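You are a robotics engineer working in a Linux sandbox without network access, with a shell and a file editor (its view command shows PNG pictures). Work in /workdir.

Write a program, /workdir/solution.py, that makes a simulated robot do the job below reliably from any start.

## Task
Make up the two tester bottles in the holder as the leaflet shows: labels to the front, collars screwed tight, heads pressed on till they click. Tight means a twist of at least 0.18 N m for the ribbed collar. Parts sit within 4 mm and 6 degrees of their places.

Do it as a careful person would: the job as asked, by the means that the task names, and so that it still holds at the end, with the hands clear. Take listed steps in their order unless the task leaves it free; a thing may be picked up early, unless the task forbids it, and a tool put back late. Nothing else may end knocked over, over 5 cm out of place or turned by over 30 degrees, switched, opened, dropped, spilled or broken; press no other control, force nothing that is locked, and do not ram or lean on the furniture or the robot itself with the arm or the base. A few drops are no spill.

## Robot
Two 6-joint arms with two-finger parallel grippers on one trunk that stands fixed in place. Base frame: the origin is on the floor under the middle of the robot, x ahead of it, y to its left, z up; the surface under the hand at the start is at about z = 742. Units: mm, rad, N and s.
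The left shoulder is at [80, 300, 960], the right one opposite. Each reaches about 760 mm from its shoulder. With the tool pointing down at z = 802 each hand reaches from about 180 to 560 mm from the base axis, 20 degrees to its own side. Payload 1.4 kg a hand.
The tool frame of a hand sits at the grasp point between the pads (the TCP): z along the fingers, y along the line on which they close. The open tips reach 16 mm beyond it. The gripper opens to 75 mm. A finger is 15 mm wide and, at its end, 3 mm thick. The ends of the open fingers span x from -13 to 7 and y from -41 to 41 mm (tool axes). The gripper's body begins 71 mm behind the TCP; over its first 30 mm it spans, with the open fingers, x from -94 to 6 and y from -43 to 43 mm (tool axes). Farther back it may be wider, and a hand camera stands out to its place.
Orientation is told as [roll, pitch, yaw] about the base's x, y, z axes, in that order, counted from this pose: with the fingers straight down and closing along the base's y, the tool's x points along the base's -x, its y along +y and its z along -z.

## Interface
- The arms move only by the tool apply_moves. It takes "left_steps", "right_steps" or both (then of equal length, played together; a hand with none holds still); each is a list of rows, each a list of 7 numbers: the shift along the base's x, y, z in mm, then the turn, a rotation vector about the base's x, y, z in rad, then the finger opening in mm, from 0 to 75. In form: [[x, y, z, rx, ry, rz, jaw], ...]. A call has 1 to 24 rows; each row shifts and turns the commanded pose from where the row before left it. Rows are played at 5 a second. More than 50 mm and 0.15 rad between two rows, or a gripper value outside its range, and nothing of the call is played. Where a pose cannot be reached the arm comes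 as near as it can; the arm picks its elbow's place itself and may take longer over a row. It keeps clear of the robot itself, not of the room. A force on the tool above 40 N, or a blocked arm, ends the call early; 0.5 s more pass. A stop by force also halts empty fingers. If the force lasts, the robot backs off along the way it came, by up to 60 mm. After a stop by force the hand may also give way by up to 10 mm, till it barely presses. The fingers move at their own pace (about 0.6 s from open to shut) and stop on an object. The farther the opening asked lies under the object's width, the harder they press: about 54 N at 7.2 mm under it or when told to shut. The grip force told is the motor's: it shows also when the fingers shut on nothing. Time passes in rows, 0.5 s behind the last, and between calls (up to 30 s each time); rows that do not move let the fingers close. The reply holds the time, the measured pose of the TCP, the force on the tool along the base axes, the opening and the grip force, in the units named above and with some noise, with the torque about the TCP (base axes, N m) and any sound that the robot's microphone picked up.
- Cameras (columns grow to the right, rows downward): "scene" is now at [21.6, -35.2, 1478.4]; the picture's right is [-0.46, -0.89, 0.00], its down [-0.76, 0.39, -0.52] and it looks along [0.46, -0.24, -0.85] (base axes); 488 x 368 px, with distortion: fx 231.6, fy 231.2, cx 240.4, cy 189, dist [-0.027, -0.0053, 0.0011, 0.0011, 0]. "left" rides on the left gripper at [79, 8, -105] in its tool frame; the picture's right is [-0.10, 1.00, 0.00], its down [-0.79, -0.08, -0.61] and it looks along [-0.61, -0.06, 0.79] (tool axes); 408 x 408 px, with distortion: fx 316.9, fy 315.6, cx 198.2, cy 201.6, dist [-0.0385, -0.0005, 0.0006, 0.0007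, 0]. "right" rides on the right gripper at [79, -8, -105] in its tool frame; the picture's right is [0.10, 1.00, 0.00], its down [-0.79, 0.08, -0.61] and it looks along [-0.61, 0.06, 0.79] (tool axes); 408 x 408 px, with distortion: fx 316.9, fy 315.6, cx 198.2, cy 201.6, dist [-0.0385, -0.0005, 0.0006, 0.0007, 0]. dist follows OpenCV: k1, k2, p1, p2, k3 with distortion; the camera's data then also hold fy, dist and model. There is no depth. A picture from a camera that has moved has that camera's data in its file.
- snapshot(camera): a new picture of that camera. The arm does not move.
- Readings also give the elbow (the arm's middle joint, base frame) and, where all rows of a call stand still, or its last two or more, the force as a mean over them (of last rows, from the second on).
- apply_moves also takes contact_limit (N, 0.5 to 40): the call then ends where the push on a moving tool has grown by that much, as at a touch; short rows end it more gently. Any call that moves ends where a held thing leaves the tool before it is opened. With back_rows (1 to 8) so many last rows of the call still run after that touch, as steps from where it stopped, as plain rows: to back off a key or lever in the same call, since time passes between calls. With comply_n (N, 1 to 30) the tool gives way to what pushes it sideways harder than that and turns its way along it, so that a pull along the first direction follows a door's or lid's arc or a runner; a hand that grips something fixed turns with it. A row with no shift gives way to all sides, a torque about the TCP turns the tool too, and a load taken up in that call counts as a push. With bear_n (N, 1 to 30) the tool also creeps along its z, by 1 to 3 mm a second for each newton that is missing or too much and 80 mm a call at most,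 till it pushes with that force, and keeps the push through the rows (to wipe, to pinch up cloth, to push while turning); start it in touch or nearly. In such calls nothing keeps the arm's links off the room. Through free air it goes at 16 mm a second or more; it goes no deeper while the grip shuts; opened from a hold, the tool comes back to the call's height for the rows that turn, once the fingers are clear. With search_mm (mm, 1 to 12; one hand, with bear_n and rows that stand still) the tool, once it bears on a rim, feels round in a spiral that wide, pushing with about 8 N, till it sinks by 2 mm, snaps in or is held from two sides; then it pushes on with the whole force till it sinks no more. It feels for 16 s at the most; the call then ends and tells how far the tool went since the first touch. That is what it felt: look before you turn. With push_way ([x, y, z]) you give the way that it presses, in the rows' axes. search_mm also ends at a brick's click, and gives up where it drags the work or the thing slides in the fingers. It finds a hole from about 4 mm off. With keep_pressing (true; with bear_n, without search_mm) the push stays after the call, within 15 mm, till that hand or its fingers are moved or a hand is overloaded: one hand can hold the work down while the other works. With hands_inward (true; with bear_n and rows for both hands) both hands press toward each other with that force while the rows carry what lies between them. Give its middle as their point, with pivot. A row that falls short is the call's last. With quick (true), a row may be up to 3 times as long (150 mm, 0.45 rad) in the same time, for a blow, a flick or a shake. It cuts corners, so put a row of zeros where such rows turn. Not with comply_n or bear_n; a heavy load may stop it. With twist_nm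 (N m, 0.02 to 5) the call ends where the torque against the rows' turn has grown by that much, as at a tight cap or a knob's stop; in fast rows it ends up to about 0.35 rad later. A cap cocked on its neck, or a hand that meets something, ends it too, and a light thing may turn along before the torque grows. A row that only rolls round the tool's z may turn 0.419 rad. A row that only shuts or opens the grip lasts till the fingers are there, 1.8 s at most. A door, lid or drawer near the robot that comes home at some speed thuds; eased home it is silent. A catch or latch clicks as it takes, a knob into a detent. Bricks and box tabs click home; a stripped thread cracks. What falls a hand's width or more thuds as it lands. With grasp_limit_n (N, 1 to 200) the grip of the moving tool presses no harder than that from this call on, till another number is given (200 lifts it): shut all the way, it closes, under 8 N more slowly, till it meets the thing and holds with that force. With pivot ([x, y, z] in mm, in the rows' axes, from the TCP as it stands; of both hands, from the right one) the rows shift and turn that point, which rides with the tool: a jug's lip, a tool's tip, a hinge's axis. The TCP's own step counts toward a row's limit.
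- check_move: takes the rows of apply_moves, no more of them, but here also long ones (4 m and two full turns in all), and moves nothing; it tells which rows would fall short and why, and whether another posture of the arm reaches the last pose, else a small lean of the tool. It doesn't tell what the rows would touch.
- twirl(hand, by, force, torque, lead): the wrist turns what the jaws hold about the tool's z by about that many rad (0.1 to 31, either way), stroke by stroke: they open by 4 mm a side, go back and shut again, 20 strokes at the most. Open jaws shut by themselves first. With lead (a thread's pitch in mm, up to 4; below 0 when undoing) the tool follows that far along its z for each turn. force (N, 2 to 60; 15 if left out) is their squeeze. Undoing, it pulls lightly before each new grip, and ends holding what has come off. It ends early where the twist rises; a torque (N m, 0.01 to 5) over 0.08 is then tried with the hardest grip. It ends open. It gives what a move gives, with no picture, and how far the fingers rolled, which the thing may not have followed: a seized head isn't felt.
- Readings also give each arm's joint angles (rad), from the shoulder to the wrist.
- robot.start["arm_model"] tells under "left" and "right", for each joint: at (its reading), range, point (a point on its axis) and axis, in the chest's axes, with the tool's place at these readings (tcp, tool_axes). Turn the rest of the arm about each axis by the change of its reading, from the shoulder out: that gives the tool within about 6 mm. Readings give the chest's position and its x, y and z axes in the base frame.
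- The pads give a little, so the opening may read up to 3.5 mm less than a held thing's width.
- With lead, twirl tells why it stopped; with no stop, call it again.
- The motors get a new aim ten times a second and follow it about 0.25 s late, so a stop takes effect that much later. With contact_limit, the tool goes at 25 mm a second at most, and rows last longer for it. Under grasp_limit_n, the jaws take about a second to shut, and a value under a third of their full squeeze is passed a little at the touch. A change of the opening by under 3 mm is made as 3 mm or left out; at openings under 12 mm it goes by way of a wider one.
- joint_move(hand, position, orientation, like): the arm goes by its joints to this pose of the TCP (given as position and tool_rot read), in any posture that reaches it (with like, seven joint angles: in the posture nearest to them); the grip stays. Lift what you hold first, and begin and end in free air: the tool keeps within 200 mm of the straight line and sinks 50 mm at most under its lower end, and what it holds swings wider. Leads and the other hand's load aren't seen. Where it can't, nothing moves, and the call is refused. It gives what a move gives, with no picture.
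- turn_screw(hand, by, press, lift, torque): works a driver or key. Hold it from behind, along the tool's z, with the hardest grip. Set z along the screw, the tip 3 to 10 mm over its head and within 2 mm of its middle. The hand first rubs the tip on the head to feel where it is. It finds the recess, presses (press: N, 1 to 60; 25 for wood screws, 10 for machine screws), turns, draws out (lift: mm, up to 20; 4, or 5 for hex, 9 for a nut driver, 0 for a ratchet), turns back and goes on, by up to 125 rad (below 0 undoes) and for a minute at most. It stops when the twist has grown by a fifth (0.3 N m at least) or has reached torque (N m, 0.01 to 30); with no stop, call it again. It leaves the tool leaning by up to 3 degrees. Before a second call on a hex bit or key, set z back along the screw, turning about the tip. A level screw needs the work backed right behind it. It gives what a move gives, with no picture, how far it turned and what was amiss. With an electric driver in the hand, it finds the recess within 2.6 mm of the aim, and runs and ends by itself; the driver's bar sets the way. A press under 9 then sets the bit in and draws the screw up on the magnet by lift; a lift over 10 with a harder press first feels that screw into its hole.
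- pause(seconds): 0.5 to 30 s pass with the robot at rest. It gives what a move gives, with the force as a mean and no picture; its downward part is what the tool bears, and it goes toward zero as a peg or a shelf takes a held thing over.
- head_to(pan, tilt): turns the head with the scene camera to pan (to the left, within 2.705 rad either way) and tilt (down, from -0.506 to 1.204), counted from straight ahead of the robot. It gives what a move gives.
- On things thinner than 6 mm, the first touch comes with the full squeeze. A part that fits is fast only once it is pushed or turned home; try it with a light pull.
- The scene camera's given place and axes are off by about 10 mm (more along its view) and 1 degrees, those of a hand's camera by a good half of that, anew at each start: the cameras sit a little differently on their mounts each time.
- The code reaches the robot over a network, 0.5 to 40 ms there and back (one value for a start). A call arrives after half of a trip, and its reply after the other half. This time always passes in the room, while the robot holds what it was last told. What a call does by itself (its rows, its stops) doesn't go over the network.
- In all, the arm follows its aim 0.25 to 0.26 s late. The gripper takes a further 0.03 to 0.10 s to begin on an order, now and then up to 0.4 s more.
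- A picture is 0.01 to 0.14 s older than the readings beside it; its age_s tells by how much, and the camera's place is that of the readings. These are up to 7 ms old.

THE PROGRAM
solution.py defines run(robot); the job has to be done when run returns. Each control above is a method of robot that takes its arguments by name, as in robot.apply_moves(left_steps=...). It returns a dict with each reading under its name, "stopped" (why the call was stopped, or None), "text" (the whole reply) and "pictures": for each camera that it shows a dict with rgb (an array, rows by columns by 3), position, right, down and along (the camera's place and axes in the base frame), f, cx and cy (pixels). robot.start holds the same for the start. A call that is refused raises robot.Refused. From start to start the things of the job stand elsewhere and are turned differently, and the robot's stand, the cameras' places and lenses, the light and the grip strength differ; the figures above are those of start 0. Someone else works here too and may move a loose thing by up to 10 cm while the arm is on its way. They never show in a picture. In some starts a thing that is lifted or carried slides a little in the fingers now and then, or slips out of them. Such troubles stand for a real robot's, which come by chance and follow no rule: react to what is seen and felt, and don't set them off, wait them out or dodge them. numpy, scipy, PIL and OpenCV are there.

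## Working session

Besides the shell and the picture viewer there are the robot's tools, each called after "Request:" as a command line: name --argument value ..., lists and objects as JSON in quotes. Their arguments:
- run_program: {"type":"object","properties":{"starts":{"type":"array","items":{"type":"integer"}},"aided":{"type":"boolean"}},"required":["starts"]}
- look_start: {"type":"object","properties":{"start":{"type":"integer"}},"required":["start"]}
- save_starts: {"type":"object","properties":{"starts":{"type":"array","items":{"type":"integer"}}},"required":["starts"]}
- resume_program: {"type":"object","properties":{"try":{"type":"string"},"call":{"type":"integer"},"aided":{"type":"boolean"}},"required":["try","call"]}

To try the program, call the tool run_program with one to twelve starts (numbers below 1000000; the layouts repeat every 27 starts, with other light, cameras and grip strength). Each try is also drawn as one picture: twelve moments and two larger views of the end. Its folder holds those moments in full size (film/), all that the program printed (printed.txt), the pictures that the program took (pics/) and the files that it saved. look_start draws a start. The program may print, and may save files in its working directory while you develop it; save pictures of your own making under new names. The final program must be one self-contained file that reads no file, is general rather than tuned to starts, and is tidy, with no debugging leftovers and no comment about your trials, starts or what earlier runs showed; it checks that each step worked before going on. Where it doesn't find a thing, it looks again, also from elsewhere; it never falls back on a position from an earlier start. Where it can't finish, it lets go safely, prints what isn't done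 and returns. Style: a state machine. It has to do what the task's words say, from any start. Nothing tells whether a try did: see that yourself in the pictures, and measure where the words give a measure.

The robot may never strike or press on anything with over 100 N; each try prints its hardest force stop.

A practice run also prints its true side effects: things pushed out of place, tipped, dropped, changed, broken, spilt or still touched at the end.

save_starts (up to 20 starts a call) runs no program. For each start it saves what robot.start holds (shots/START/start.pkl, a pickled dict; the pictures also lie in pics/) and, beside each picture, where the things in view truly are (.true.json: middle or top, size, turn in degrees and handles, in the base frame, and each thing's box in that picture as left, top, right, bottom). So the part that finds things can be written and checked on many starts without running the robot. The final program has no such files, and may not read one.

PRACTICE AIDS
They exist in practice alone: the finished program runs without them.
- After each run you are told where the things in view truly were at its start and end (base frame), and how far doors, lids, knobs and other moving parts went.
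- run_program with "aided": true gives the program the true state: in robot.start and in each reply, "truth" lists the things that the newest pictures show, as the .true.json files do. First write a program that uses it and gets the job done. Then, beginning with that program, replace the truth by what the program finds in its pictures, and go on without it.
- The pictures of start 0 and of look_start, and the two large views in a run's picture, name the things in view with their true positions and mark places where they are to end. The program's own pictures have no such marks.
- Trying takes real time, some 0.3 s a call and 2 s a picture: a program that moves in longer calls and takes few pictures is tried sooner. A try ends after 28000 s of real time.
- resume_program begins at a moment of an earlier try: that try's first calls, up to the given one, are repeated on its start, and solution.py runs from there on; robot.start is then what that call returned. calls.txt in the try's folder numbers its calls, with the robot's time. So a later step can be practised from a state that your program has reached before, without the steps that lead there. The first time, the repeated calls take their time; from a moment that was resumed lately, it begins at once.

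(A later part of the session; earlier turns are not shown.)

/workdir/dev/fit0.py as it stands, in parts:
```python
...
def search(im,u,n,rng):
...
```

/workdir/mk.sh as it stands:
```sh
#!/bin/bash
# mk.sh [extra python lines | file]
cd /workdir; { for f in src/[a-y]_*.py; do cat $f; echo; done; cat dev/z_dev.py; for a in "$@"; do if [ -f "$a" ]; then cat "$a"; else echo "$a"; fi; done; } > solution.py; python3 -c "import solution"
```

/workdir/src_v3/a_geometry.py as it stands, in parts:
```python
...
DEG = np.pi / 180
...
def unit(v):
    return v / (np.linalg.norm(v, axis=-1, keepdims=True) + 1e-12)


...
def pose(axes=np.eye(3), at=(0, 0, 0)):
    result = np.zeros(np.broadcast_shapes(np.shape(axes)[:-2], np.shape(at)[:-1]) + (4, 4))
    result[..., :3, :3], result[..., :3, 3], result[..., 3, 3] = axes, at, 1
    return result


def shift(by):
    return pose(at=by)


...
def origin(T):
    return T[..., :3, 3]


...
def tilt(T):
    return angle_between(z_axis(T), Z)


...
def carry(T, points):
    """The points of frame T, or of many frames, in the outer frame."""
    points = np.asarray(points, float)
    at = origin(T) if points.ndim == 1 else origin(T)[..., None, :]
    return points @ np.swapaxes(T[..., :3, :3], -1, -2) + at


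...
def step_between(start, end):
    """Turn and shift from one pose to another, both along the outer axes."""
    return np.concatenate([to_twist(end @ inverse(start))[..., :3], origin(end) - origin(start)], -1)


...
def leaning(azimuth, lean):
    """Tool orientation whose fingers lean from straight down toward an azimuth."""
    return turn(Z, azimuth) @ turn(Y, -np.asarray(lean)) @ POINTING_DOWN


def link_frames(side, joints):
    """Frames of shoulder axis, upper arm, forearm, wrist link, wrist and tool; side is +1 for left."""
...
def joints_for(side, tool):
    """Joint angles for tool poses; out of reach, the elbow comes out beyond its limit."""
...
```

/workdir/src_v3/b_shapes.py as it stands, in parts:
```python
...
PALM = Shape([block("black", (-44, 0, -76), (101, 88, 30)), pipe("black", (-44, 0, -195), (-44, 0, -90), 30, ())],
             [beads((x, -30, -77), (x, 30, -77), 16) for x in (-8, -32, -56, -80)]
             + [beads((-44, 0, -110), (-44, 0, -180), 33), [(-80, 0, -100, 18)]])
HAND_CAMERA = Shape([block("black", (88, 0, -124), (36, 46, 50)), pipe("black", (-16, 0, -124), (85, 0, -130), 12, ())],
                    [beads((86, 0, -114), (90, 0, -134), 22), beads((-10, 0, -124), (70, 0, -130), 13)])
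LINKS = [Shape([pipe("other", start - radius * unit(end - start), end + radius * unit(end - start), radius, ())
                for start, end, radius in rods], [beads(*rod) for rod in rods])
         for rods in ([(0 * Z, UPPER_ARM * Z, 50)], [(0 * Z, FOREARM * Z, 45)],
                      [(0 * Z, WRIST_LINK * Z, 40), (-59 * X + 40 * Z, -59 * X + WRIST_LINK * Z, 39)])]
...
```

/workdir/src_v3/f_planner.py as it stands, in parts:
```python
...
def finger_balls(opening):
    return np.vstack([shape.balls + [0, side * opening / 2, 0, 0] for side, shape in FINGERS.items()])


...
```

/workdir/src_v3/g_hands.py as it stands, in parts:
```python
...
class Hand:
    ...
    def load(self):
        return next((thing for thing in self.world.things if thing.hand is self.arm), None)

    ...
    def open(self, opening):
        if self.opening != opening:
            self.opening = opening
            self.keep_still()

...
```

Request:
run_program --starts '[2,9,11,13,19,20,21,22,24,25,26,3]' --aided true

```text
start 2: the program ran to its end; ended at 568 s after 414 calls; force stops 0; side effects: none; picture: runs/027_start2/film.png
truly, at the start (base frame, mm): green bottle middle [524.0, 74.0, 826.0], turned -97.0 degrees; green neck ring middle [427.0, 152.0, 752.0], turned -75.0 degrees; pump middle [465.0, -324.0, 851.0], turned -100.0 degrees; pink bottle middle [558.0, 203.0, 826.0], turned -174.0 degrees; pink neck ring middle [410.0, 77.0, 752.0], turned -163.0 degrees; pump middle [453.0, -393.0, 851.0], turned -100.0 degrees; ribbed collar middle [386.0, -266.0, 756.0], turned -100.0 degrees; pump head middle [375.0, -382.0, 755.0], turned 78.0 degrees; ribbed collar middle [377.0, -318.0, 756.0], turned -100.0 degrees; pump head middle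 [346.0, -414.0, 757.0], turned -100.0 degrees; pump board middle [412.0, -350.0, 822.0], turned -100.0 degrees; bottle holder middle [427.0, -94.0, 764.0], turned -100.0 degrees; bottle board middle [490.0, 129.0, 742.0], turned -97.0 degrees
truly, at the end (base frame, mm): green bottle middle [441.0, -45.0, 830.0], turned -102.0 degrees; green neck ring middle [440.0, -45.0, 884.0], turned -98.0 degrees; pump middle [441.0, -46.0, 855.0], turned -69.0 degrees; pink bottle middle [423.0, -144.0, 830.0], turned -99.0 degrees; pink neck ring middle [423.0, -144.0, 884.0], turned 179.0 degrees; pump middle [423.0, -144.0, 855.0], turned -69.0 degrees; ribbed collar middle [441.0, -45.0, 905.0], turned -116.0 degrees; pump head middle [375.0, -382.0, 755.0], turned 78.0 degrees; ribbed collar middle [466.0, -334.0, 756.0], turned -94.0 degrees; pump head middle [346.0, -414.0, 757.0], turned -100.0 degrees; pump board middle [412.0, -350.0, 822.0], turned -100.0 degrees
collar for the pink bottle: it is not where it was
collar for the pink bottle: no grip brings it to its place
collar for the pink bottle: no grip brings it to its place
collar for the pink bottle: no grip brings it to its place
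collar for the pink bottle: no grip brings it to its place
collar for the pink bottle: no grip brings it to its place
collar for the pink bottle: no grip brings it to its place
collar for the pink bottle: no grip brings it to its place
collar for the pink bottle: no grip brings it to its place
Not done: collar for the pink bottle; head for the green bottle; head for the pink bottle

start 9: the program ran to its end; ended at 304 s after 203 calls; force stops 0; side effects: none; picture: runs/027_start9/film.png
truly, at the start (base frame, mm): green bottle middle [527.0, 227.0, 832.0], turned 18.0 degrees; green neck ring middle [493.0, 358.0, 758.0], turned -84.0 degrees; pump middle [537.0, -184.0, 857.0], turned -92.0 degrees; pink bottle middle [551.0, 331.0, 832.0], turned -92.0 degrees; pink neck ring middle [616.0, 202.0, 750.0], turned -133.0 degrees; pump middle [534.0, -254.0, 857.0], turned -92.0 degrees; ribbed collar middle [471.0, -129.0, 762.0], turned -159.0 degrees; pump head middle [434.0, -238.0, 763.0], turned -92.0 degrees; ribbed collar middle [449.0, -189.0, 762.0], turned -92.0 degrees; pump head middle [432.0, -288.0, 763.0], turned -92.0 degrees; bottle board middle [509.0, 283.0, 748.0], turned -92.0 degrees; pump board middle [488.0, -217.0, 828.0], turned -92.0 degrees
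truly, at the end (base frame, mm): green bottle middle [475.0, 89.0, 836.0], turned -93.0 degrees; green neck ring middle [475.0, 89.0, 890.0], turned -118.0 degrees; pump middle [537.0, -184.0, 857.0], turned -92.0 degrees; pink bottle middle [471.0, -10.0, 836.0], turned -92.0 degrees; pink neck ring middle [616.0, 202.0, 750.0], turned -133.0 degrees; pump middle [534.0, -254.0, 857.0], turned -92.0 degrees; ribbed collar middle [471.0, -129.0, 762.0], turned -159.0 degrees; pump head middle [434.0, -238.0, 763.0], turned -92.0 degrees; ribbed collar middle [449.0, -189.0, 762.0], turned -92.0 degrees; pump head middle [432.0, -288.0, 763.0], turned -92.0 degrees; bottle board middle [509.0, 283.0, 748.0], turned -92.0 degrees
pink ring for the pink bottle: the left arm fell short
pink ring for the pink bottle: the left arm fell short
pink ring for the pink bottle: the left arm fell short
pink ring for the pink bottle: the left arm fell short
pink ring for the pink bottle: the left arm fell short
pink ring for the pink bottle: the left arm fell short
pink ring for the pink bottle: the left arm fell short
pink ring for the pink bottle: the left arm fell short
pink ring for the pink bottle: the left arm fell short
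Not done: pink ring for the pink bottle; pump for the green bottle; pump for the pink bottle; collar for the green bottle; collar for the pink bottle; head for the green bottle; head for the pink bottle

start 11: the program ran to its end; ended at 779 s after 542 calls; force stops 0; side effects: none; picture: runs/027_start11/film.png
truly, at the start (base frame, mm): green bottle middle [486.0, 157.0, 821.0], turned 48.0 degrees; pump middle [555.0, -241.0, 845.0], turned -84.0 degrees; pink bottle middle [473.0, 233.0, 821.0], turned -21.0 degrees; pink neck ring middle [392.0, 145.0, 747.0], turned -30.0 degrees; pump middle [563.0, -310.0, 845.0], turned -84.0 degrees; ribbed collar middle [464.0, -207.0, 751.0], turned -84.0 degrees; pump head middle [461.0, -310.0, 752.0], turned -84.0 degrees; ribbed collar middle [469.0, -259.0, 751.0], turned -84.0 degrees; pump head middle [505.0, -354.0, 752.0], turned 61.0 degrees; bottle board middle [450.0, 231.0, 737.0], turned -84.0 degrees; pump board middle [511.0, -280.0, 817.0], turned -84.0 degrees; orange towel middle [644.0, 447.0, 759.0], its own corners [[703.0, 334.0, 734.0], [599.0, 451.0, 736.0], [681.0, 491.0, 770.0], [687.0, 373.0, 775.0]], 17% lying open
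truly, at the end (base frame, mm): green bottle middle [455.0, 20.0, 825.0], turned -84.0 degrees; green neck ring middle [454.0, 20.0, 879.0], turned -44.0 degrees; pump middle [455.0, 21.0, 849.0], turned -49.0 degrees; pink bottle middle [466.0, -79.0, 825.0], turned -86.0 degrees; pink neck ring middle [465.0, -79.0, 879.0], turned -64.0 degrees; pump middle [466.0, -79.0, 849.0], turned -49.0 degrees; ribbed collar middle [455.0, 20.0, 900.0], turned -38.0 degrees; pump head middle [442.0, 20.0, 944.0], turned -86.0 degrees; ribbed collar middle [466.0, -79.0, 900.0], turned -19.0 degrees; pump head middle [335.0, -77.0, 742.0], turned -44.0 degrees; bottle board middle [450.0, 231.0, 737.0], turned -84.0 degrees
head for the pink bottle: the right arm fell short
head for the pink bottle: the right arm fell short
head for the pink bottle: the right arm fell short
head for the pink bottle: the right arm fell short
head for the pink bottle: the right arm fell short
head for the pink bottle: the right arm fell short
head for the pink bottle: the right arm fell short
head for the pink bottle: the right arm fell short
head for the pink bottle: the right arm fell short
Not done: head for the pink bottle

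start 13: the program ran to its end; ended at 757 s after 530 calls; force stops 0; side effects: none; picture: runs/027_start13/film.png
truly, at the start (base frame, mm): green bottle middle [458.0, 222.0, 821.0], turned -84.0 degrees; green neck ring middle [366.0, 328.0, 747.0], turned -39.0 degrees; pump middle [549.0, -179.0, 846.0], turned -80.0 degrees; pink bottle middle [463.0, 307.0, 821.0], turned -81.0 degrees; pink neck ring middle [388.0, 254.0, 747.0], turned -21.0 degrees; pump middle [562.0, -248.0, 846.0], turned -80.0 degrees; ribbed collar middle [455.0, -152.0, 751.0], turned -80.0 degrees; pump head middle [460.0, -255.0, 752.0], turned -80.0 degrees; ribbed collar middle [464.0, -204.0, 751.0], turned -80.0 degrees; pump head middle [469.0, -304.0, 752.0], turned -80.0 degrees; bottle holder middle [433.0, 24.0, 759.0], turned -80.0 degrees; bottle board middle [413.0, 268.0, 737.0], turned -84.0 degrees; pump board middle [508.0, -222.0, 817.0], turned -80.0 degrees
truly, at the end (base frame, mm): green bottle middle [429.0, 73.0, 825.0], turned -81.0 degrees; green neck ring middle [428.0, 73.0, 879.0], turned -86.0 degrees; pump middle [430.0, 73.0, 850.0], turned -45.0 degrees; pink bottle middle [447.0, -24.0, 825.0], turned -80.0 degrees; pink neck ring middle [446.0, -24.0, 879.0], turned -80.0 degrees; pump middle [447.0, -25.0, 850.0], turned -44.0 degrees; ribbed collar middle [447.0, -24.0, 900.0], turned -83.0 degrees; pump head middle [417.0, 71.0, 944.0], turned -83.0 degrees; ribbed collar middle [429.0, 73.0, 900.0], turned -121.0 degrees; pump head middle [434.0, -26.0, 944.0], turned -82.0 degrees; bottle board middle [413.0, 268.0, 737.0], turned -84.0 degrees; orange towel middle [585.0, 513.0, 759.0], its own corners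 [[652.0, 405.0, 734.0], [540.0, 514.0, 736.0], [619.0, 560.0, 770.0], [633.0, 443.0, 775.0]], 17% lying open
Both testers are made up.

start 19: the program ran to its end; ended at 261 s after 214 calls; force stops 0; side effects: none; picture: runs/027_start19/film.png
truly, at the start (base frame, mm): green bottle middle [556.0, 198.0, 830.0], turned -176.0 degrees; green neck ring middle [630.0, 236.0, 748.0], turned -33.0 degrees; pump middle [624.0, -190.0, 855.0], turned -84.0 degrees; pink bottle middle [549.0, 349.0, 830.0], turned 33.0 degrees; pink neck ring middle [436.0, 238.0, 756.0], turned 25.0 degrees; pump middle [632.0, -259.0, 855.0], turned -84.0 degrees; ribbed collar middle [532.0, -156.0, 760.0], turned -84.0 degrees; pump head middle [530.0, -259.0, 761.0], turned -84.0 degrees; ribbed collar middle [537.0, -208.0, 760.0], turned -84.0 degrees; pump head middle [543.0, -313.0, 761.0], turned 59.0 degrees; bottle board middle [505.0, 266.0, 746.0], turned -79.0 degrees
truly, at the end (base frame, mm): green bottle middle [556.0, 198.0, 830.0], turned -176.0 degrees; green neck ring middle [630.0, 236.0, 748.0], turned -33.0 degrees; pump middle [624.0, -190.0, 855.0], turned -84.0 degrees; pink bottle middle [549.0, 349.0, 830.0], turned 33.0 degrees; pink neck ring middle [436.0, 238.0, 756.0], turned 25.0 degrees; pump middle [632.0, -259.0, 855.0], turned -84.0 degrees; ribbed collar middle [532.0, -156.0, 760.0], turned -84.0 degrees; pump head middle [530.0, -259.0, 761.0], turned -84.0 degrees; ribbed collar middle [537.0, -208.0, 760.0], turned -84.0 degrees; pump head middle [543.0, -313.0, 761.0], turned 59.0 degrees; bottle board middle [505.0, 266.0, 746.0], turned -79.0 degrees
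green bottle for the holder: not found: pump board
green bottle for the holder: not found: pump board
green bottle for the holder: not found: pump board
green bottle for the holder: not found: pump board
green bottle for the holder: not found: pump board
green bottle for the holder: not found: pump board
green bottle for the holder: not found: pump board
green bottle for the holder: not found: pump board
green bottle for the holder: not found: pump board
Not done: green bottle for the holder; pink bottle for the holder; green ring for the green bottle; pink ring for the pink bottle; pump for the green bottle; pump for the pink bottle; collar for the green bottle; collar for the pink bottle; head for the green bottle; head for the pink bottle

start 20: the program ran to its end; ended at 409 s after 305 calls; force stops 0; side effects: none; picture: runs/027_start20/film.png
truly, at the start (base frame, mm): green bottle middle [544.0, 141.0, 828.0], turned -131.0 degrees; green neck ring middle [455.0, 270.0, 754.0], turned -120.0 degrees; pump middle [477.0, -270.0, 853.0], turned -100.0 degrees; pink bottle middle [575.0, 247.0, 828.0], turned -159.0 degrees; pink neck ring middle [429.0, 165.0, 754.0], turned -174.0 degrees; pump middle [465.0, -339.0, 853.0], turned -100.0 degrees; ribbed collar middle [398.0, -212.0, 758.0], turned -100.0 degrees; pump head middle [367.0, -310.0, 759.0], turned -100.0 degrees; ribbed collar middle [389.0, -263.0, 758.0], turned -100.0 degrees; pump head middle [358.0, -360.0, 759.0], turned -100.0 degrees; pump board middle [424.0, -296.0, 824.0], turned -100.0 degrees; bottle board middle [513.0, 209.0, 744.0], turned -97.0 degrees; bottle holder middle [440.0, -40.0, 766.0], turned -100.0 degrees
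truly, at the end (base frame, mm): green bottle middle [453.0, 9.0, 832.0], turned -100.0 degrees; green neck ring middle [454.0, 9.0, 886.0], turned -143.0 degrees; pump middle [454.0, 8.0, 857.0], turned -65.0 degrees; pink bottle middle [436.0, -90.0, 832.0], turned -100.0 degrees; pink neck ring middle [436.0, -90.0, 886.0], turned 159.0 degrees; pump middle [435.0, -90.0, 857.0], turned -60.0 degrees; ribbed collar middle [398.0, -212.0, 758.0], turned -100.0 degrees; pump head middle [367.0, -310.0, 759.0], turned -100.0 degrees; ribbed collar middle [455.0, -297.0, 758.0], turned -93.0 degrees; pump head middle [358.0, -360.0, 759.0], turned -100.0 degrees; pump board middle [424.0, -296.0, 824.0], turned -100.0 degrees
collar for the green bottle: it is not where it was
collar for the green bottle: no grip brings it to its place
collar for the green bottle: no grip brings it to its place
collar for the green bottle: no grip brings it to its place
collar for the green bottle: no grip brings it to its place
collar for the green bottle: no grip brings it to its place
collar for the green bottle: no grip brings it to its place
collar for the green bottle: no grip brings it to its place
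collar for the green bottle: no grip brings it to its place
Not done: collar for the green bottle; collar for the pink bottle; head for the green bottle; head for the pink bottle

start 21: the program ran to its end; ended at 771 s after 554 calls; force stops 0; side effects: none; picture: runs/027_start21/film.png
truly, at the start (base frame, mm): green bottle middle [493.0, 298.0, 835.0], turned -87.0 degrees; green neck ring middle [423.0, 402.0, 761.0], turned -33.0 degrees; pump middle [522.0, -116.0, 860.0], turned -87.0 degrees; pink bottle middle [493.0, 437.0, 835.0], turned -120.0 degrees; pink neck ring middle [419.0, 274.0, 761.0], turned 61.0 degrees; pump middle [526.0, -186.0, 860.0], turned -87.0 degrees; ribbed collar middle [432.0, -78.0, 765.0], turned -87.0 degrees; pump head middle [424.0, -180.0, 766.0], turned -87.0 degrees; ribbed collar middle [435.0, -130.0, 765.0], turned -87.0 degrees; pump head middle [427.0, -230.0, 766.0], turned -87.0 degrees; bottle board middle [451.0, 346.0, 751.0], turned -87.0 degrees; pump board middle [476.0, -154.0, 831.0], turned -87.0 degrees; bottle holder middle [433.0, 99.0, 773.0], turned -87.0 degrees; teal t-shirt middle [706.0, -352.0, 775.0], its own corners (two of the hem, then the upper outer ends) [[770.0, -367.0, 749.0], [737.0, -281.0, 749.0], [705.0, -256.0, 749.0], [754.0, -432.0, 749.0]], the middle of its top edge [605.0, -336.0, 749.0], 20% lying open; orange towel middle [646.0, 565.0, 774.0], its own corners [[699.0, 449.0, 749.0], [601.0, 572.0, 751.0], [686.0, 608.0, 785.0], [685.0, 490.0, 790.0]], 17% lying open; tester leaflet middle [776.0, 183.0, 880.0], turned -87.0 degrees
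truly, at the end (base frame, mm): green bottle middle [435.0, 149.0, 839.0], turned -87.0 degrees; green neck ring middle [435.0, 149.0, 893.0], turned -64.0 degrees; pump middle [436.0, 149.0, 864.0], turned -66.0 degrees; pink bottle middle [440.0, 49.0, 839.0], turned -87.0 degrees; pink neck ring middle [439.0, 49.0, 893.0], turned 14.0 degrees; pump middle [441.0, 49.0, 864.0], turned -39.0 degrees; ribbed collar middle [440.0, 49.0, 914.0], turned -107.0 degrees; pump head middle [423.0, 149.0, 959.0], turned -88.0 degrees; ribbed collar middle [435.0, 149.0, 914.0], turned -65.0 degrees; pump head middle [427.0, 49.0, 959.0], turned -89.0 degrees; bottle board middle [451.0, 346.0, 751.0], turned -87.0 degrees
pink ring for the pink bottle: it is not where it was
Both testers are made up.

start 22: the program ran to its end; ended at 269 s after 214 calls; force stops 0; side effects: none; picture: runs/027_start22/film.png
truly, at the start (base frame, mm): green bottle middle [564.0, 50.0, 830.0], turned 164.0 degrees; green neck ring middle [482.0, 172.0, 754.0], turned 70.0 degrees; pump middle [500.0, -355.0, 855.0], turned -103.0 degrees; pink bottle middle [587.0, 137.0, 830.0], turned 137.0 degrees; pink neck ring middle [480.0, 114.0, 756.0], turned 163.0 degrees; pump middle [485.0, -423.0, 855.0], turned -103.0 degrees; ribbed collar middle [426.0, -260.0, 758.0], turned -138.0 degrees; pump head middle [389.0, -390.0, 761.0], turned -103.0 degrees; ribbed collar middle [412.0, -344.0, 760.0], turned -103.0 degrees; pump head middle [378.0, -439.0, 761.0], turned -103.0 degrees; pump board middle [446.0, -378.0, 826.0], turned -103.0 degrees; bottle holder middle [473.0, -123.0, 768.0], turned -103.0 degrees; bottle board middle [556.0, 109.0, 746.0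], turned -103.0 degrees
truly, at the end (base frame, mm): green bottle middle [564.0, 50.0, 830.0], turned 164.0 degrees; green neck ring middle [482.0, 172.0, 754.0], turned 70.0 degrees; pump middle [500.0, -355.0, 855.0], turned -103.0 degrees; pink bottle middle [587.0, 137.0, 830.0], turned 137.0 degrees; pink neck ring middle [480.0, 114.0, 756.0], turned 163.0 degrees; pump middle [485.0, -423.0, 855.0], turned -103.0 degrees; ribbed collar middle [426.0, -260.0, 758.0], turned -138.0 degrees; pump head middle [389.0, -390.0, 761.0], turned -103.0 degrees; ribbed collar middle [412.0, -344.0, 760.0], turned -103.0 degrees; pump head middle [378.0, -439.0, 761.0], turned -103.0 degrees; pump board middle [446.0, -378.0, 826.0], turned -103.0 degrees
green bottle for the holder: not found: bottle board
green bottle for the holder: not found: bottle board
green bottle for the holder: not found: bottle board
green bottle for the holder: not found: bottle board
green bottle for the holder: not found: bottle board
green bottle for the holder: not found: bottle board
green bottle for the holder: not found: bottle board
green bottle for the holder: not found: bottle board
green bottle for the holder: not found: bottle board
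Not done: green bottle for the holder; pink bottle for the holder; green ring for the green bottle; pink ring for the pink bottle; pump for the green bottle; pump for the pink bottle; collar for the green bottle; collar for the pink bottle; head for the green bottle; head for the pink bottle

start 24: the program ran to its end; ended at 778 s after 563 calls; force stops 0; side effects: none; picture: runs/027_start24/film.png
truly, at the start (base frame, mm): green bottle middle [496.0, 183.0, 831.0], turned -110.0 degrees; green neck ring middle [453.0, 244.0, 757.0], turned 50.0 degrees; pump middle [582.0, -216.0, 856.0], turned -83.0 degrees; pink bottle middle [545.0, 286.0, 831.0], turned -157.0 degrees; pink neck ring middle [411.0, 186.0, 757.0], turned 27.0 degrees; pump middle [591.0, -285.0, 856.0], turned -83.0 degrees; ribbed collar middle [489.0, -184.0, 761.0], turned -83.0 degrees; pump head middle [490.0, -287.0, 762.0], turned -83.0 degrees; ribbed collar middle [496.0, -236.0, 761.0], turned -83.0 degrees; pump head middle [496.0, -337.0, 762.0], turned -83.0 degrees; bottle board middle [475.0, 243.0, 747.0], turned -110.0 degrees; bottle holder middle [477.0, -7.0, 769.0], turned -83.0 degrees
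truly, at the end (base frame, mm): green bottle middle [475.0, 42.0, 835.0], turned -83.0 degrees; green neck ring middle [474.0, 43.0, 889.0], turned 26.0 degrees; pump middle [475.0, 43.0, 860.0], turned -52.0 degrees; pink bottle middle [488.0, -57.0, 835.0], turned -83.0 degrees; pink neck ring middle [487.0, -56.0, 889.0], turned 4.0 degrees; pump middle [488.0, -56.0, 860.0], turned -64.0 degrees; ribbed collar middle [475.0, 42.0, 910.0], turned -123.0 degrees; pump head middle [462.0, 42.0, 954.0], turned -85.0 degrees; ribbed collar middle [488.0, -57.0, 910.0], turned -18.0 degrees; pump head middle [475.0, -57.0, 954.0], turned -85.0 degrees; bottle board middle [475.0, 243.0, 747.0], turned -110.0 degrees
green ring for the green bottle: it is not where it was
Both testers are made up.

start 25: the program ran to its end; ended at 791 s after 533 calls; force stops 0; side effects: none; picture: runs/027_start25/film.png
truly, at the start (base frame, mm): green bottle middle [534.0, 226.0, 832.0], turned 3.0 degrees; green neck ring middle [501.0, 359.0, 758.0], turned 104.0 degrees; pump middle [594.0, -184.0, 856.0], turned -89.0 degrees; pink bottle middle [560.0, 326.0, 832.0], turned -97.0 degrees; pink neck ring middle [454.0, 241.0, 758.0], turned 26.0 degrees; pump middle [595.0, -254.0, 856.0], turned -89.0 degrees; ribbed collar middle [505.0, -142.0, 762.0], turned -89.0 degrees; pump head middle [494.0, -244.0, 763.0], turned -89.0 degrees; ribbed collar middle [506.0, -194.0, 762.0], turned -89.0 degrees; pump head middle [494.0, -294.0, 763.0], turned -89.0 degrees; pump board middle [546.0, -219.0, 828.0], turned -89.0 degrees; bottle holder middle [513.0, 35.0, 770.0], turned -89.0 degrees; teal t-shirt middle [769.0, -425.0, 771.0], its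 own corners (two of the hem, then the upper outer ends) [[832.0, -443.0, 745.0], [803.0, -356.0, 745.0], [772.0, -329.0, 745.0], [814.0, -507.0, 745.0]], the middle of its top edge [669.0, -406.0, 745.0], 20% lying open; bottle board middle [514.0, 281.0, 748.0], turned -97.0 degrees
truly, at the end (base frame, mm): green bottle middle [516.0, 85.0, 836.0], turned -89.0 degrees; green neck ring middle [516.0, 84.0, 890.0], turned 80.0 degrees; pump middle [517.0, 85.0, 860.0], turned -60.0 degrees; pink bottle middle [518.0, -15.0, 836.0], turned -91.0 degrees; pink neck ring middle [518.0, -15.0, 890.0], turned -13.0 degrees; pump middle [518.0, -15.0, 860.0], turned -62.0 degrees; ribbed collar middle [516.0, 85.0, 911.0], turned -81.0 degrees; pump head middle [504.0, 85.0, 955.0], turned -93.0 degrees; ribbed collar middle [518.0, -15.0, 911.0], turned -137.0 degrees; pump head middle [494.0, -294.0, 763.0], turned -89.0 degrees
head for the pink bottle: the left arm fell short
head for the pink bottle: the left arm fell short
head for the pink bottle: the left arm fell short
head for the pink bottle: the left arm fell short
head for the pink bottle: the left arm fell short
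head for the pink bottle: the left arm fell short
head for the pink bottle: the left arm fell short
head for the pink bottle: the left arm fell short
head for the pink bottle: the left arm fell short
Not done: head for the pink bottle

start 26: the program ran to its end; ended at 255 s after 214 calls; force stops 0; side effects: none; picture: runs/027_start26/film.png
truly, at the start (base frame, mm): green bottle middle [552.0, 47.0, 838.0], turned -104.0 degrees; green neck ring middle [444.0, 165.0, 760.0], turned 83.0 degrees; pump middle [459.0, -357.0, 862.0], turned -104.0 degrees; pink bottle middle [581.0, 157.0, 838.0], turned -33.0 degrees; pink neck ring middle [458.0, 94.0, 764.0], turned -171.0 degrees; pump middle [442.0, -425.0, 862.0], turned -104.0 degrees; ribbed collar middle [369.0, -274.0, 768.0], turned 1.0 degrees; pump head middle [346.0, -390.0, 769.0], turned -104.0 degrees; ribbed collar middle [371.0, -345.0, 768.0], turned -104.0 degrees; pump head middle [332.0, -460.0, 769.0], turned 61.0 degrees; bottle board middle [525.0, 105.0, 754.0], turned -104.0 degrees; pump board middle [404.0, -380.0, 834.0], turned -104.0 degrees; teal t-shirt middle [566.0, -636.0, 777.0], its own corners (two of the hem, then the upper outer ends) [[623.0, -669.0, 751.0], [616.0, -577.0, 751.0], [594.0, -544.0, 751.0], [589.0, -727.0, 751.0]], the middle of its top edge [475.0, -591.0, 751.0], 20% lying open; orange towel middle [776.0, 259.0, 776.0], its own corners [[793.0, 132.0, 751.0], [735.0, 278.0, 753.0], [826.0, 288.0, 787.0], [792.0, 175.0, 792.0]], 17% lying open; bottle holder middle [437.0, -125.0, 776.0], turned -104.0 degrees
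truly, at the end (base frame, mm): green bottle middle [552.0, 47.0, 838.0], turned -104.0 degrees; green neck ring middle [444.0, 165.0, 760.0], turned 83.0 degrees; pump middle [459.0, -357.0, 862.0], turned -104.0 degrees; pink bottle middle [581.0, 157.0, 838.0], turned -33.0 degrees; pink neck ring middle [458.0, 94.0, 764.0], turned -171.0 degrees; pump middle [442.0, -425.0, 862.0], turned -104.0 degrees; ribbed collar middle [369.0, -274.0, 768.0], turned 1.0 degrees; pump head middle [346.0, -390.0, 769.0], turned -104.0 degrees; ribbed collar middle [371.0, -345.0, 768.0], turned -104.0 degrees; pump head middle [332.0, -460.0, 769.0], turned 61.0 degrees; pump board middle [404.0, -380.0, 834.0], turned -104.0 degrees; teal t-shirt middle [566.0, -636.0, 777.0], its own corners (two of the hem, then the upper outer ends) [[623.0, -669.0, 751.0], [616.0, -577.0, 751.0], [594.0, -544.0, 751.0], [589.0, -727.0, 751.0]], the middle of its top edge [475.0, -591.0, 751.0], 20% lying open
green bottle for the holder: not found: pump board
green bottle for the holder: not found: pump board
green bottle for the holder: not found: pump board
green bottle for the holder: not found: pump board
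green bottle for the holder: not found: pump board
green bottle for the holder: not found: pump board
green bottle for the holder: not found: pump board
green bottle for the holder: not found: pump board
green bottle for the holder: not found: pump board
Not done: green bottle for the holder; pink bottle for the holder; green ring for the green bottle; pink ring for the pink bottle; pump for the green bottle; pump for the pink bottle; collar for the green bottle; collar for the pink bottle; head for the green bottle; head for the pink bottle

start 3: the program ran to its end; ended at 792 s after 597 calls; force stops 0; side effects: none; picture: runs/027_start3/film.png
truly, at the start (base frame, mm): green bottle middle [513.0, 99.0, 837.0], turned -90.0 degrees; green neck ring middle [457.0, 159.0, 763.0], turned 156.0 degrees; pump middle [523.0, -308.0, 862.0], turned -90.0 degrees; pink bottle middle [513.0, 199.0, 837.0], turned -90.0 degrees; pink neck ring middle [415.0, 93.0, 763.0], turned -1.0 degrees; ribbed collar middle [435.0, -264.0, 767.0], turned -90.0 degrees; pump head middle [422.0, -366.0, 768.0], turned -90.0 degrees; ribbed collar middle [435.0, -316.0, 767.0], turned -90.0 degrees; pump head middle [421.0, -416.0, 768.0], turned -90.0 degrees; pump board middle [475.0, -343.0, 833.0], turned -90.0 degrees; bottle board middle [473.0, 149.0, 753.0], turned -90.0 degrees; bottle holder middle [443.0, -83.0, 775.0], turned -89.0 degrees; orange towel middle [667.0, 377.0, 775.0], its own corners [[717.0, 260.0, 750.0], [622.0, 385.0, 752.0], [707.0, 418.0, 786.0], [704.0, 301.0, 791.0]], 17% lying open; teal t-shirt middle [704.0, -541.0, 777.0], its own corners (two of the hem, then the upper outer ends) [[768.0, -558.0, 750.0], [737.0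, -471.0, 750.0], [706.0, -445.0, 750.0], [750.0, -622.0, 750.0]], the middle of its top edge [604.0, -523.0, 751.0], 20% lying open; tester leaflet middle [751.0, -16.0, 881.0], turned -90.0 degrees
truly, at the end (base frame, mm): green bottle middle [446.0, -34.0, 841.0], turned -90.0 degrees; green neck ring middle [445.0, -34.0, 895.0], turned 126.0 degrees; pump middle [447.0, -33.0, 866.0], turned -64.0 degrees; pink bottle middle [449.0, -134.0, 841.0], turned -89.0 degrees; pink neck ring middle [448.0, -134.0, 895.0], turned -22.0 degrees; pump middle [450.0, -133.0, 866.0], turned -43.0 degrees; ribbed collar middle [449.0, -134.0, 916.0], turned -75.0 degrees; pump head middle [434.0, -33.0, 960.0], turned -92.0 degrees; ribbed collar middle [446.0, -34.0, 916.0], turned -138.0 degrees; pump head middle [436.0, -133.0, 960.0], turned -91.0 degrees; pump board middle [475.0, -343.0, 833.0], turned -91.0 degrees
Both testers are made up.
```

```bash
cd /workdir/runs && for s in 9 11 25; do echo "--- $s"; n=$(grep -n '^!!' 027_start$s/log.txt | head -1 | cut -d: -f1); sed -n "$((n-5)),$((n+9))p" 027_start$s/log.txt | cut -c1-210; done; ls 027_start9; grep -n -i short 027_start{9,11,25}/calls.txt | cut -c1-400 | awk 'NR%9==1'
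```

```text
--- 9
  p67 s ho138:70 bobo96:91 pubo56:66 grbo49:78 grri14:39 pu04:100 pu131:80
== LOCATE step3 pink ring call154 cpu31
   c155 t190 r n18 d[-164.9 -506.   118.3] r[  0.3  29.  -94.4] j75  -> [ 226.  -517.8 1041.4] F[ 1.5 -1.3  1.9] M[-0.02, -0.06, -0.04] g75.0/0.1  
      lag [-3.7  2.3 -0. ] [ -5.5 -12.1  11.8   3.7  -1.7  -7.6]
   c156 t193 l n15 d[-456.4  -35.9  -38.8] r[ 26.2  10.1 -76.6] j52  -> [ 38.7  22.2 932.1] F[-1.4 -2.4  0.8] M[0.01, -0.01, 0.01] g52.4/0.1  {'left hand out of reach, approached as far as the arm can': "row 14
!! Trouble the left arm fell short
== RECOVER step3 pink ring call156 cpu32
   c157 t194 l n2 d[0. 0. 0.] r[0. 0. 0.] j52  -> [ 38.7  22.3 932.1] F[-0.1 -3.1  0.2] M[-0.01, 0.0, -0.01] g52.4/0.0  
   c158 t195 r n2 d[0. 0. 0.] r[0. 0. 0.] j75  -> [ 226.1 -517.8 1041.4] F[ 0.4 -0.2 -0.9] M[-0.03, 0.0, -0.03] g75.0/0.0  
   c159 t200 l n22 d[196.1 470.4 114. ] r[ -2.1  -8.5 142.1] j52  -> [ 232.3  493.9 1044. ] F[-0.2 -1.1 -1.1] M[-0.01, -0.07, -0.01] g52.4/0.1  
      lag [ 2.5 -1.3  2.1] [  7.6   5.1 -13.3   8.6  -1.   13. ]
== CHOOSE step3 pink ring call159 cpu32
  p68 s ho227:65 bobo107:94 pubo257:77 grbo75:70 pibo85:82 grri21:84 pu046:91 pu153:85 co031:78 co129:78 he025:94 he121:92
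== LOCATE step3 pink ring call160 cpu32
   c161 t205 l n23 d[-229.9 -439.4 -129.3] r[   4.1   11.  -150.6] j52  -> [ 42.2  47.2 920.3] F[ 0.6 -2.3 -0.1] M[0.06, 0.0, -0.01] g52.4/0.1  {'left hand out of reach, approached as far as the arm can': "row 
--- 11
   c497 t696 r n4 d[ 1.1 -0.9 25.3] r[ 0.2 -0.2  0. ] j0  -> [ 492.8 -351.   784.6] F[ 0.5 -0.1 -1.8] M[-0.04, -0.06, 0.01] g23.0/29.9  
== CHOOSE step9 head call497 cpu89
  p198 s ho226:65 bobo112:92 pubo201:83 grbo50:72 pibo51:89 grri20:56 piri21:67 pu113:92 co022:73 co129:87 he024:88 inhand[0.2 0.  5.6] a[-36.9  -0. ] T[ 9.4 15.5 14.4] T[ 1.4 15.7 14.4]
== SET_ASIDE step9 head call498 cpu89
   c499 t700 r n17 d[-218.5  348.1   -1.2] r[ 1.1  1.  -1.2] j0  -> [322.2 -46.1 793.6] F[-1.9 -1.3  0.1] M[0.01, -0.04, -0.07] g23.0/29.5  {'right hand out of reach, approached as far as the arm can': "row 15 
!! Trouble the right arm fell short
== RECOVER step9 head call499 cpu89
   c500 t701 l n2 d[0. 0. 0.] r[0. 0. 0.] j75  -> [ 248.7  485.2 1023.3] F[ 1.3 -0.2  0.2] M[-0.01, 0.0, -0.04] g75.0/0.1  
   c501 t702 r n2 d[0. 0. 0.] r[0. 0. 0.] j0  -> [322.1 -46.2 793.5] F[-1.4 -2.   1. ] M[0.0, 0.02, 0.0] g23.0/29.5  
   c502 t704 r n4 d[ 0.1 -0.3 24.8] r[-0.  0.  0.] j0  -> [321.2 -48.2 817.6] F[ 0.7  0.7 -0.9] M[0.04, -0.05, -0.04] g23.0/29.3  
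      lag [1.1 1.8 0.8] [ 0.3  3.5 -9.   4.2  0.2  1.6]
   c503 t709 r n23 d[ -99.8 -471.1  206.7] r[ 11.   20.6 -44.1] j0  -> [ 222.4 -519.4 1025.1] F[-0.5  0.7 -1.8] M[-0.05, 0.02, -0.03] g23.0/29.5  
== CHOOSE step9 head call503 cpu89
  p199 s ho226:66 bobo112:92 pubo252:79 grbo50:72 pibo51:87 grri20:54 piri19:66 pu112:83 co022:73 co125:81 he028:80 inhand[0.2 0.  5.6] a[-36.9  -0. ] T[11.   9.2 13.9]/26 T[ 1.4 15.8 14.4]
== SET_ASIDE step9 head call504 cpu90
--- 25
  p194 s ho158:65 bobo100:92 pubo59:48 grbo31:72 pibo43:77 grri14:68 piri11:63 co014:82 co15:60 he07:78
  find pubo False [ 549.8 -218.5  741.4] h1 t0 ([546.0, -219.0, 828.0], -89.0, 0)
== LOCATE step9 head call484 cpu83
   c485 t674 r n20 d[-262.8 -586.1   38.4] r[  6.4  29.3 -68.1] j40  -> [ 231.1 -507.9 1043.5] F[ 2.6 -2.2  1.6] M[0.01, -0.01, -0.06] g40.0/0.1  
   c486 t677 l n15 d[-468.4 -137.1  -69. ] r[ 40.8   5.  -44.3] j75  -> [ 49.3  33.  900.8] F[ 0.1 -2.2 -0.1] M[-0.02, 0.04, -0.02] g75.0/0.2  {'left hand out of reach, approached as far as the arm can': "row 1
!! Trouble the left arm fell short
== RECOVER step9 head call486 cpu83
   c487 t678 l n2 d[0. 0. 0.] r[0. 0. 0.] j75  -> [ 49.3  33.  900.8] F[-0.2 -2.1  1. ] M[-0.03, 0.02, 0.02] g75.0/0.0  
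   c488 t679 r n2 d[0. 0. 0.] r[0. 0. 0.] j40  -> [ 231.3 -508.  1044. ] F[ 1.5 -1.4  1.4] M[0.01, 0.0, -0.01] g40.0/0.1  
   c489 t684 l n23 d[178.5 470.5 141.3] r[  0.8 -10.2 149.3] j75  -> [ 228.2  504.  1042.4] F[ 0.4 -2.1 -3.1] M[0.02, -0.04, 0.03] g75.0/0.1  
== CHOOSE step9 head call489 cpu83
  p195 s ho217:65 bobo107:96 pubo258:80 grbo52:76 pibo50:80 grri18:64 piri20:69 pu01:100 pu113:89 co022:80 co126:77 he027:81
== LOCATE step9 head call490 cpu84
   c491 t689 l n23 d[-225.4 -442.4 -143.5] r[   3.5   10.7 -149.9] j75  -> [ 48.2  52.4 908.5] F[ 0.7 -1.1  1.2] M[0.05, 0.03, -0.03] g75.0/0.1  {'left hand out of reach, approached as far as the arm can': "row
!! Trouble the left arm fell short
calls.txt
film
film.png
log.txt
pics
printed.txt
solution.py
st
```

```bash
cd /workdir/runs && for s in 9 11 25; do grep -h -o "'[a-z]* hand out of reach.*" 027_start$s/log.txt | cut -c1-420 | sed -n '1p;3p'; done; for s in 9 25; do grep -E 'find|^== (INSPECT|SURVEY)' 027_start$s/log.txt | head -24 | cut -c1-150; done
```

```text
'left hand out of reach, approached as far as the arm can': "row 14 (row 14: the arm would meet the robot's body; short by 33.0 mm and 0.122 rad)"}
'left hand out of reach, approached as far as the arm can': "row 19 (row 19: the arm would meet the robot's body; short by 15.0 mm and 0.052 rad)"}
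'right hand out of reach, approached as far as the arm can': "row 15 (row 15: the arm would meet the robot's body; short by 26.0 mm and 0.035 rad)"}
'right hand out of reach, approached as far as the arm can': "row 2 (row 2: the arm would meet the robot's body; short by 7.0 mm and 0.0 rad)"}
'left hand out of reach, approached as far as the arm can': "row 14 (row 14: the arm would meet the robot's body; short by 29.0 mm and 0.07 rad)"}
'left hand out of reach, approached as far as the arm can': "row 22 (row 22: the arm would meet the robot's body; short by 4.0 mm and 0.017 rad)"}
== SURVEY step0 green bottle call0 cpu0
  find ho True [475.2  35.6 746.7] h-3 t0 
  find pubo True [ 483.5 -216.9  745.2] h-3 t0 
  find grbo True [537.7 228.8 745.5] h107 t0 ([527.0, 227.0, 832.0], 18.0, 0)
  find pibo True [564.3 333.2 745.7] h-4 t0 ([551.0, 331.0, 832.0], -92.0, 0)
  find bobo True [512.  280.3 745.4] h-3 t0 ([509.0, 283.0, 748.0], -92.0, 0)
  find grbo True [530.5 224.5 753.4] h107 t0 ([527.0, 227.0, 832.0], 18.0, 0)
  find pibo True [556.6 327.8 753.4] h-4 t0 ([551.0, 331.0, 832.0], -92.0, 0)
== INSPECT step0 green bottle call12 cpu5
  find grri True [490.  357.2 754.4] h-171 t0 ([493.0, 358.0, 758.0], -84.0, 0)
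  find piri False [0. 0. 0.] h0 t0 ([616.0, 202.0, 750.0], -133.0, 0)
  find piri False [0. 0. 0.] h0 t0 ([616.0, 202.0, 750.0], -133.0, 0)
  find co0 True [ 451.1 -185.4  753.6] h-161 t0 ([449.0, -189.0, 762.0], -92.0, 0)
  find co1 True [ 473.5 -125.   753.6] h76 t0 ([471.0, -129.0, 762.0], -159.0, 0)
  find he0 True [ 449.  -235.6  753.6] h-3 t0 ([434.0, -238.0, 763.0], -92.0, 0)
  find he1 True [ 450.8 -286.7  750.4] h-2 t2 ([432.0, -288.0, 763.0], -92.0, 0)
== SURVEY step0 green bottle call0 cpu0
  find ho True [515.4  18.3 740.5] h-0 t0 
  find pubo True [ 542.4 -232.4  740.4] h-0 t0 
  find grbo True [544.8 217.1 740.3] h90 t0 ([534.0, 226.0, 832.0], 3.0, 0)
  find pibo True [575.  318.3 740.8] h-6 t0 ([560.0, 326.0, 832.0], -97.0, 0)
  find bobo True [518.7 266.8 740.6] h-7 t0 
  find grbo True [537.6 212.3 748.5] h91 t0 ([534.0, 226.0, 832.0], 3.0, 0)
  find pibo True [566.9 312.5 748.8] h-6 t0 ([560.0, 326.0, 832.0], -97.0, 0)
== INSPECT step0 green bottle call12 cpu5
  find grri True [504.9 347.6 750.1] h120 t0 ([501.0, 359.0, 758.0], 104.0, 0)
  find piri True [456.6 230.3 750.1] h-41 t0 ([454.0, 241.0, 758.0], 26.0, 0)
  find co0 True [ 504.  -149.7  750. ] h-161 t0 ([505.0, -142.0, 762.0], -89.0, 0)
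  find co1 True [ 504.3 -201.7  750. ] h-59 t0 ([506.0, -194.0, 762.0], -89.0, 0)
  find he0 True [ 504.2 -251.9  750. ] h-0 t0 ([494.0, -244.0, 763.0], -89.0, 0)
  find he1 False [0. 0. 0.] h0 t0 ([494.0, -244.0, 763.0], -89.0, 0)
  find he1 False [0. 0. 0.] h0 t0 ([494.0, -244.0, 763.0], -89.0, 0)
  find pubo False [ 549.8 -218.5  741.4] h1 t0 ([546.0, -219.0, 828.0], -89.0, 0)
```

View /workdir/runs/027_start11/film.png

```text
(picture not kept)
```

```bash
cd /workdir && cat > dev/x_body.py <<'E'
def EXPERIMENT(job):
    arm = job.world.arms['left']; out = []
    def probe(first, step):
        via = shift((300, 250, 1050)) @ leaning(0, 0.3)
        poses = np.array([arm.read_pose, via, pose(first[:3,:3], origin(first)*[1,1,0]+[0,0,1000]), first] + [shift(np.array(step) * k) @ first for k in range(1, 22)])
        rows = [[*map(float, s[3:]), *map(float, s[:3]), 40.0] for s in step_between(poses[:-1], poses[1:])]
        try: r = job.robot._r.check_move(left_steps=rows)['text']
        except Exception as e: r = 'REF ' + str(e)
        out.append((poses, r))
    for y in (-50, 100, 300, 450):
        for z in (760, 840):
            for az, lean in ((0, 0), (0, 30), (0, 60), (-70, 40), (50, 30)):
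                probe(shift((400 + 2*lean, y, z)) @ leaning(az * DEG, lean * DEG), (-12, 0, 0))
    for x, y in ((100, 0), (0, 0), (-60,0), (160, -50), (60, 560), (160, 560), (60, 640)):
        probe(shift((x, y, 1000)) @ leaning(np.arctan2(y - 300, x - 60), 0), (0, 0, -8))
    for z in (1000, 1100): probe(shift((200, 0, z)) @ leaning(-1.3, 0.3), (-15, 0, 0))
    pickle.dump(out, open('body.pkl', 'wb'))
E
./mk.sh dev/x_body.py
```

```text
(no output)
```

Request:
run_program --starts '[0]' --aided true

```text
start 0: the program ran to its end; ended at 0 s after 49 calls; force stops 0; side effects: none; picture: runs/028_start0/film.png
truly, at the start (base frame, mm): green bottle middle [530.0, -23.0, 830.0], turned 27.0 degrees; green neck ring middle [397.0, 76.0, 753.0], turned -99.0 degrees; pump middle [417.0, -440.0, 855.0], turned -104.0 degrees; pink bottle middle [531.0, 63.0, 830.0], turned -104.0 degrees; pink neck ring middle [371.0, -28.0, 753.0], turned 112.0 degrees; pump middle [400.0, -508.0, 855.0], turned -104.0 degrees; ribbed collar middle [342.0, -377.0, 760.0], turned -104.0 degrees; pump head middle [305.0, -473.0, 761.0], turned -104.0 degrees; ribbed collar middle [329.0, -428.0, 760.0], turned -104.0 degrees; pump head middle [293.0, -522.0, 761.0], turned -104.0 degrees; bottle holder middle [393.0, -207.0, 768.0], turned -104.0 degrees; pump board middle [362.0, -462.0, 826.0], turned -104.0 degrees; bottle board middle [480.0, 23.0, 746.0], turned -104.0 degrees
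truly, at the end (base frame, mm): green bottle middle [530.0, -23.0, 830.0], turned 27.0 degrees; green neck ring middle [397.0, 76.0, 753.0], turned -99.0 degrees; pump middle [417.0, -440.0, 855.0], turned -104.0 degrees; pink bottle middle [531.0, 63.0, 830.0], turned -104.0 degrees; pink neck ring middle [371.0, -28.0, 753.0], turned 112.0 degrees; pump middle [400.0, -508.0, 855.0], turned -104.0 degrees; ribbed collar middle [342.0, -377.0, 760.0], turned -104.0 degrees; pump head middle [305.0, -473.0, 761.0], turned -104.0 degrees; ribbed collar middle [329.0, -428.0, 760.0], turned -104.0 degrees; pump head middle [293.0, -522.0, 761.0], turned -104.0 degrees; bottle holder middle [393.0, -207.0, 768.0], turned -104.0 degrees; pump board middle [362.0, -462.0, 826.0], turned -104.0 degrees; bottle board middle [480.0, 23.0, 746.0], turned -104.0 degrees
```

```bash
cd /workdir/dev && cat > t8.py <<'E'
from core import *
import re
D=pickle.load(open('../runs/028_start0/body.pkl','rb'))
print(D[0][1][:500]);
for poses,t in D:
    m=re.search(r"row (\d+): ([^;]*);[^0-9]*([\d.]+) mm",t)
    if not m: print(origin(poses[3]).round(),'none',t[:60]); continue
    k=int(m[1]); 
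    if 'body' not in m[2]: print(origin(poses[3]).round(),k,m[2][:40]); continue
    T=poses[k]; T=shift(unit(origin(poses[k-1])-origin(T))*float(m[3]))@T
    fr=link_frames(1,joints_for(1,T))
    groups={'fing':(fr[-1],finger_balls(40)),'palm':(fr[-1],PALM.balls),'cam':(fr[-1],HAND_CAMERA.balls),'fore':(fr[2],LINKS[1].balls),'link':(fr[3],LINKS[2].balls)}
    def dist(c,r,xf=150,zt=893,yh=380):
        d=np.stack([c[:,0]-xf,c[:,2]-zt,np.abs(c[:,1])-yh],1)
        return (np.linalg.norm(np.maximum(d,0),axis=1)+np.minimum(d.max(1),0)-r)
    best=min(((dist(carry(F,b[:,:3]),b[:,3]).min(),n,carry(F,b[:,:3])[dist(carry(F,b[:,:3]),b[:,3]).argmin()]) for n,(F,b) in groups.items()),key=lambda x:x[0])
    print(origin(T).round(),round(180-tilt(T)/DEG),k,best[1],round(best[0]),best[2].round())
E
python3 t8.py
```

```text
left hand would fall short: row 2, 3, 23, 24 (row 2: joint 4 at its end (1 is at the shoulder); short by 121.0 mm and 0.122 rad; no clear posture reaches the last pose from here)
[400. -50. 760.] 2 joint 4 at its end (1 is at the shoulder
[460. -50. 760.] 2 joint 4 at its end (1 is at the shoulder
[302. -50. 760.] 60 22 cam -31 [141. -50. 749.]
[238. -50. 760.] 40 24 cam 13 [185.  96. 805.]
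[460. -50. 760.] 2 joint 4 at its end (1 is at the shoulder
[400. -50. 840.] 2 joint 4 at its end (1 is at the shoulder
[460. -50. 840.] 2 joint 4 at its end (1 is at the shoulder
[325. -50. 840.] 60 20 cam -8 [164. -50. 829.]
[480. -50. 840.] none every row is in reach
[460. -50. 840.] 2 joint 4 at its end (1 is at the shoulder
[400. 100. 760.] 2 joint 4 at its end (1 is at the shoulder
[314. 100. 760.] 30 16 cam -3 [169. 100. 831.]
[302. 100. 760.] 60 22 cam -31 [141. 100. 749.]
[238. 100. 760.] 40 24 cam 13 [185. 246. 805.]
[460. 100. 760.] 2 joint 4 at its end (1 is at the shoulder
[400. 100. 840.] 2 joint 4 at its end (1 is at the shoulder
[460. 100. 840.] none every row is in reach
[325. 100. 840.] 60 20 cam -8 [164. 100. 829.]
[480. 100. 840.] none every row is in reach
[460. 100. 840.] 2 joint 4 at its end (1 is at the shoulder
[206. 300. 760.] 0 20 cam -41 [120. 300. 874.]
[314. 300. 760.] 30 16 cam -3 [169. 300. 831.]
[520. 300. 760.] 17 joint 4 at its end (1 is at the shoulder
[238. 300. 760.] 40 24 link 27 [213. 368. 916.]
[275. 300. 760.] 30 19 cam 10 [182. 189. 831.]
[229. 300. 840.] 0 18 cam 39 [143. 300. 954.]
[253. 300. 840.] 30 21 cam -19 [122. 300. 896.]
[520. 300. 840.] 19 joint 3 at its end (1 is at the shoulder
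[480. 300. 840.] none every row is in reach
[214. 300. 840.] 30 24 cam -19 [129. 199. 896.]
[400. 450. 760.] 2 joint 4 at its end (1 is at the shoulder
[460. 450. 760.] none every row is in reach
[290. 450. 760.] 60 23 fore 4 [137. 407. 934.]
[480. 450. 760.] 2 joint 4 at its end (1 is at the shoulder
[275. 450. 760.] 30 19 cam 10 [182. 339. 831.]
[400. 450. 840.] 2 joint 4 at its end (1 is at the shoulder
[460. 450. 840.] none every row is in reach
[520. 450. 840.] none every row is in reach
[480. 450. 840.] 2 joint 4 at its end (1 is at the shoulder
[460. 450. 840.] none every row is in reach
[100.   0. 876.] 0 19 fing -33 [ 78.   1. 862.]
[  46.   38. 1008.] 0 2 fing 99 [ 68.  38. 994.]
[  40.   70. 1014.] 0 2 fing 105 [  62.   65. 1000.]
[ 160.  -50. 1000.] 2 joint 4 at its end (1 is at the shoulder
[  60.  560. 1000.] none every row is in reach
[ 160.  560. 1000.] none every row is in reach
[  60.  640. 1000.] none every row is in reach
[  51.    0. 1000.] 17 14 fing 90 [ 72.   5. 985.]
[ 200.    0. 1100.] 3 joint 4 at its end (1 is at the shoulder
```

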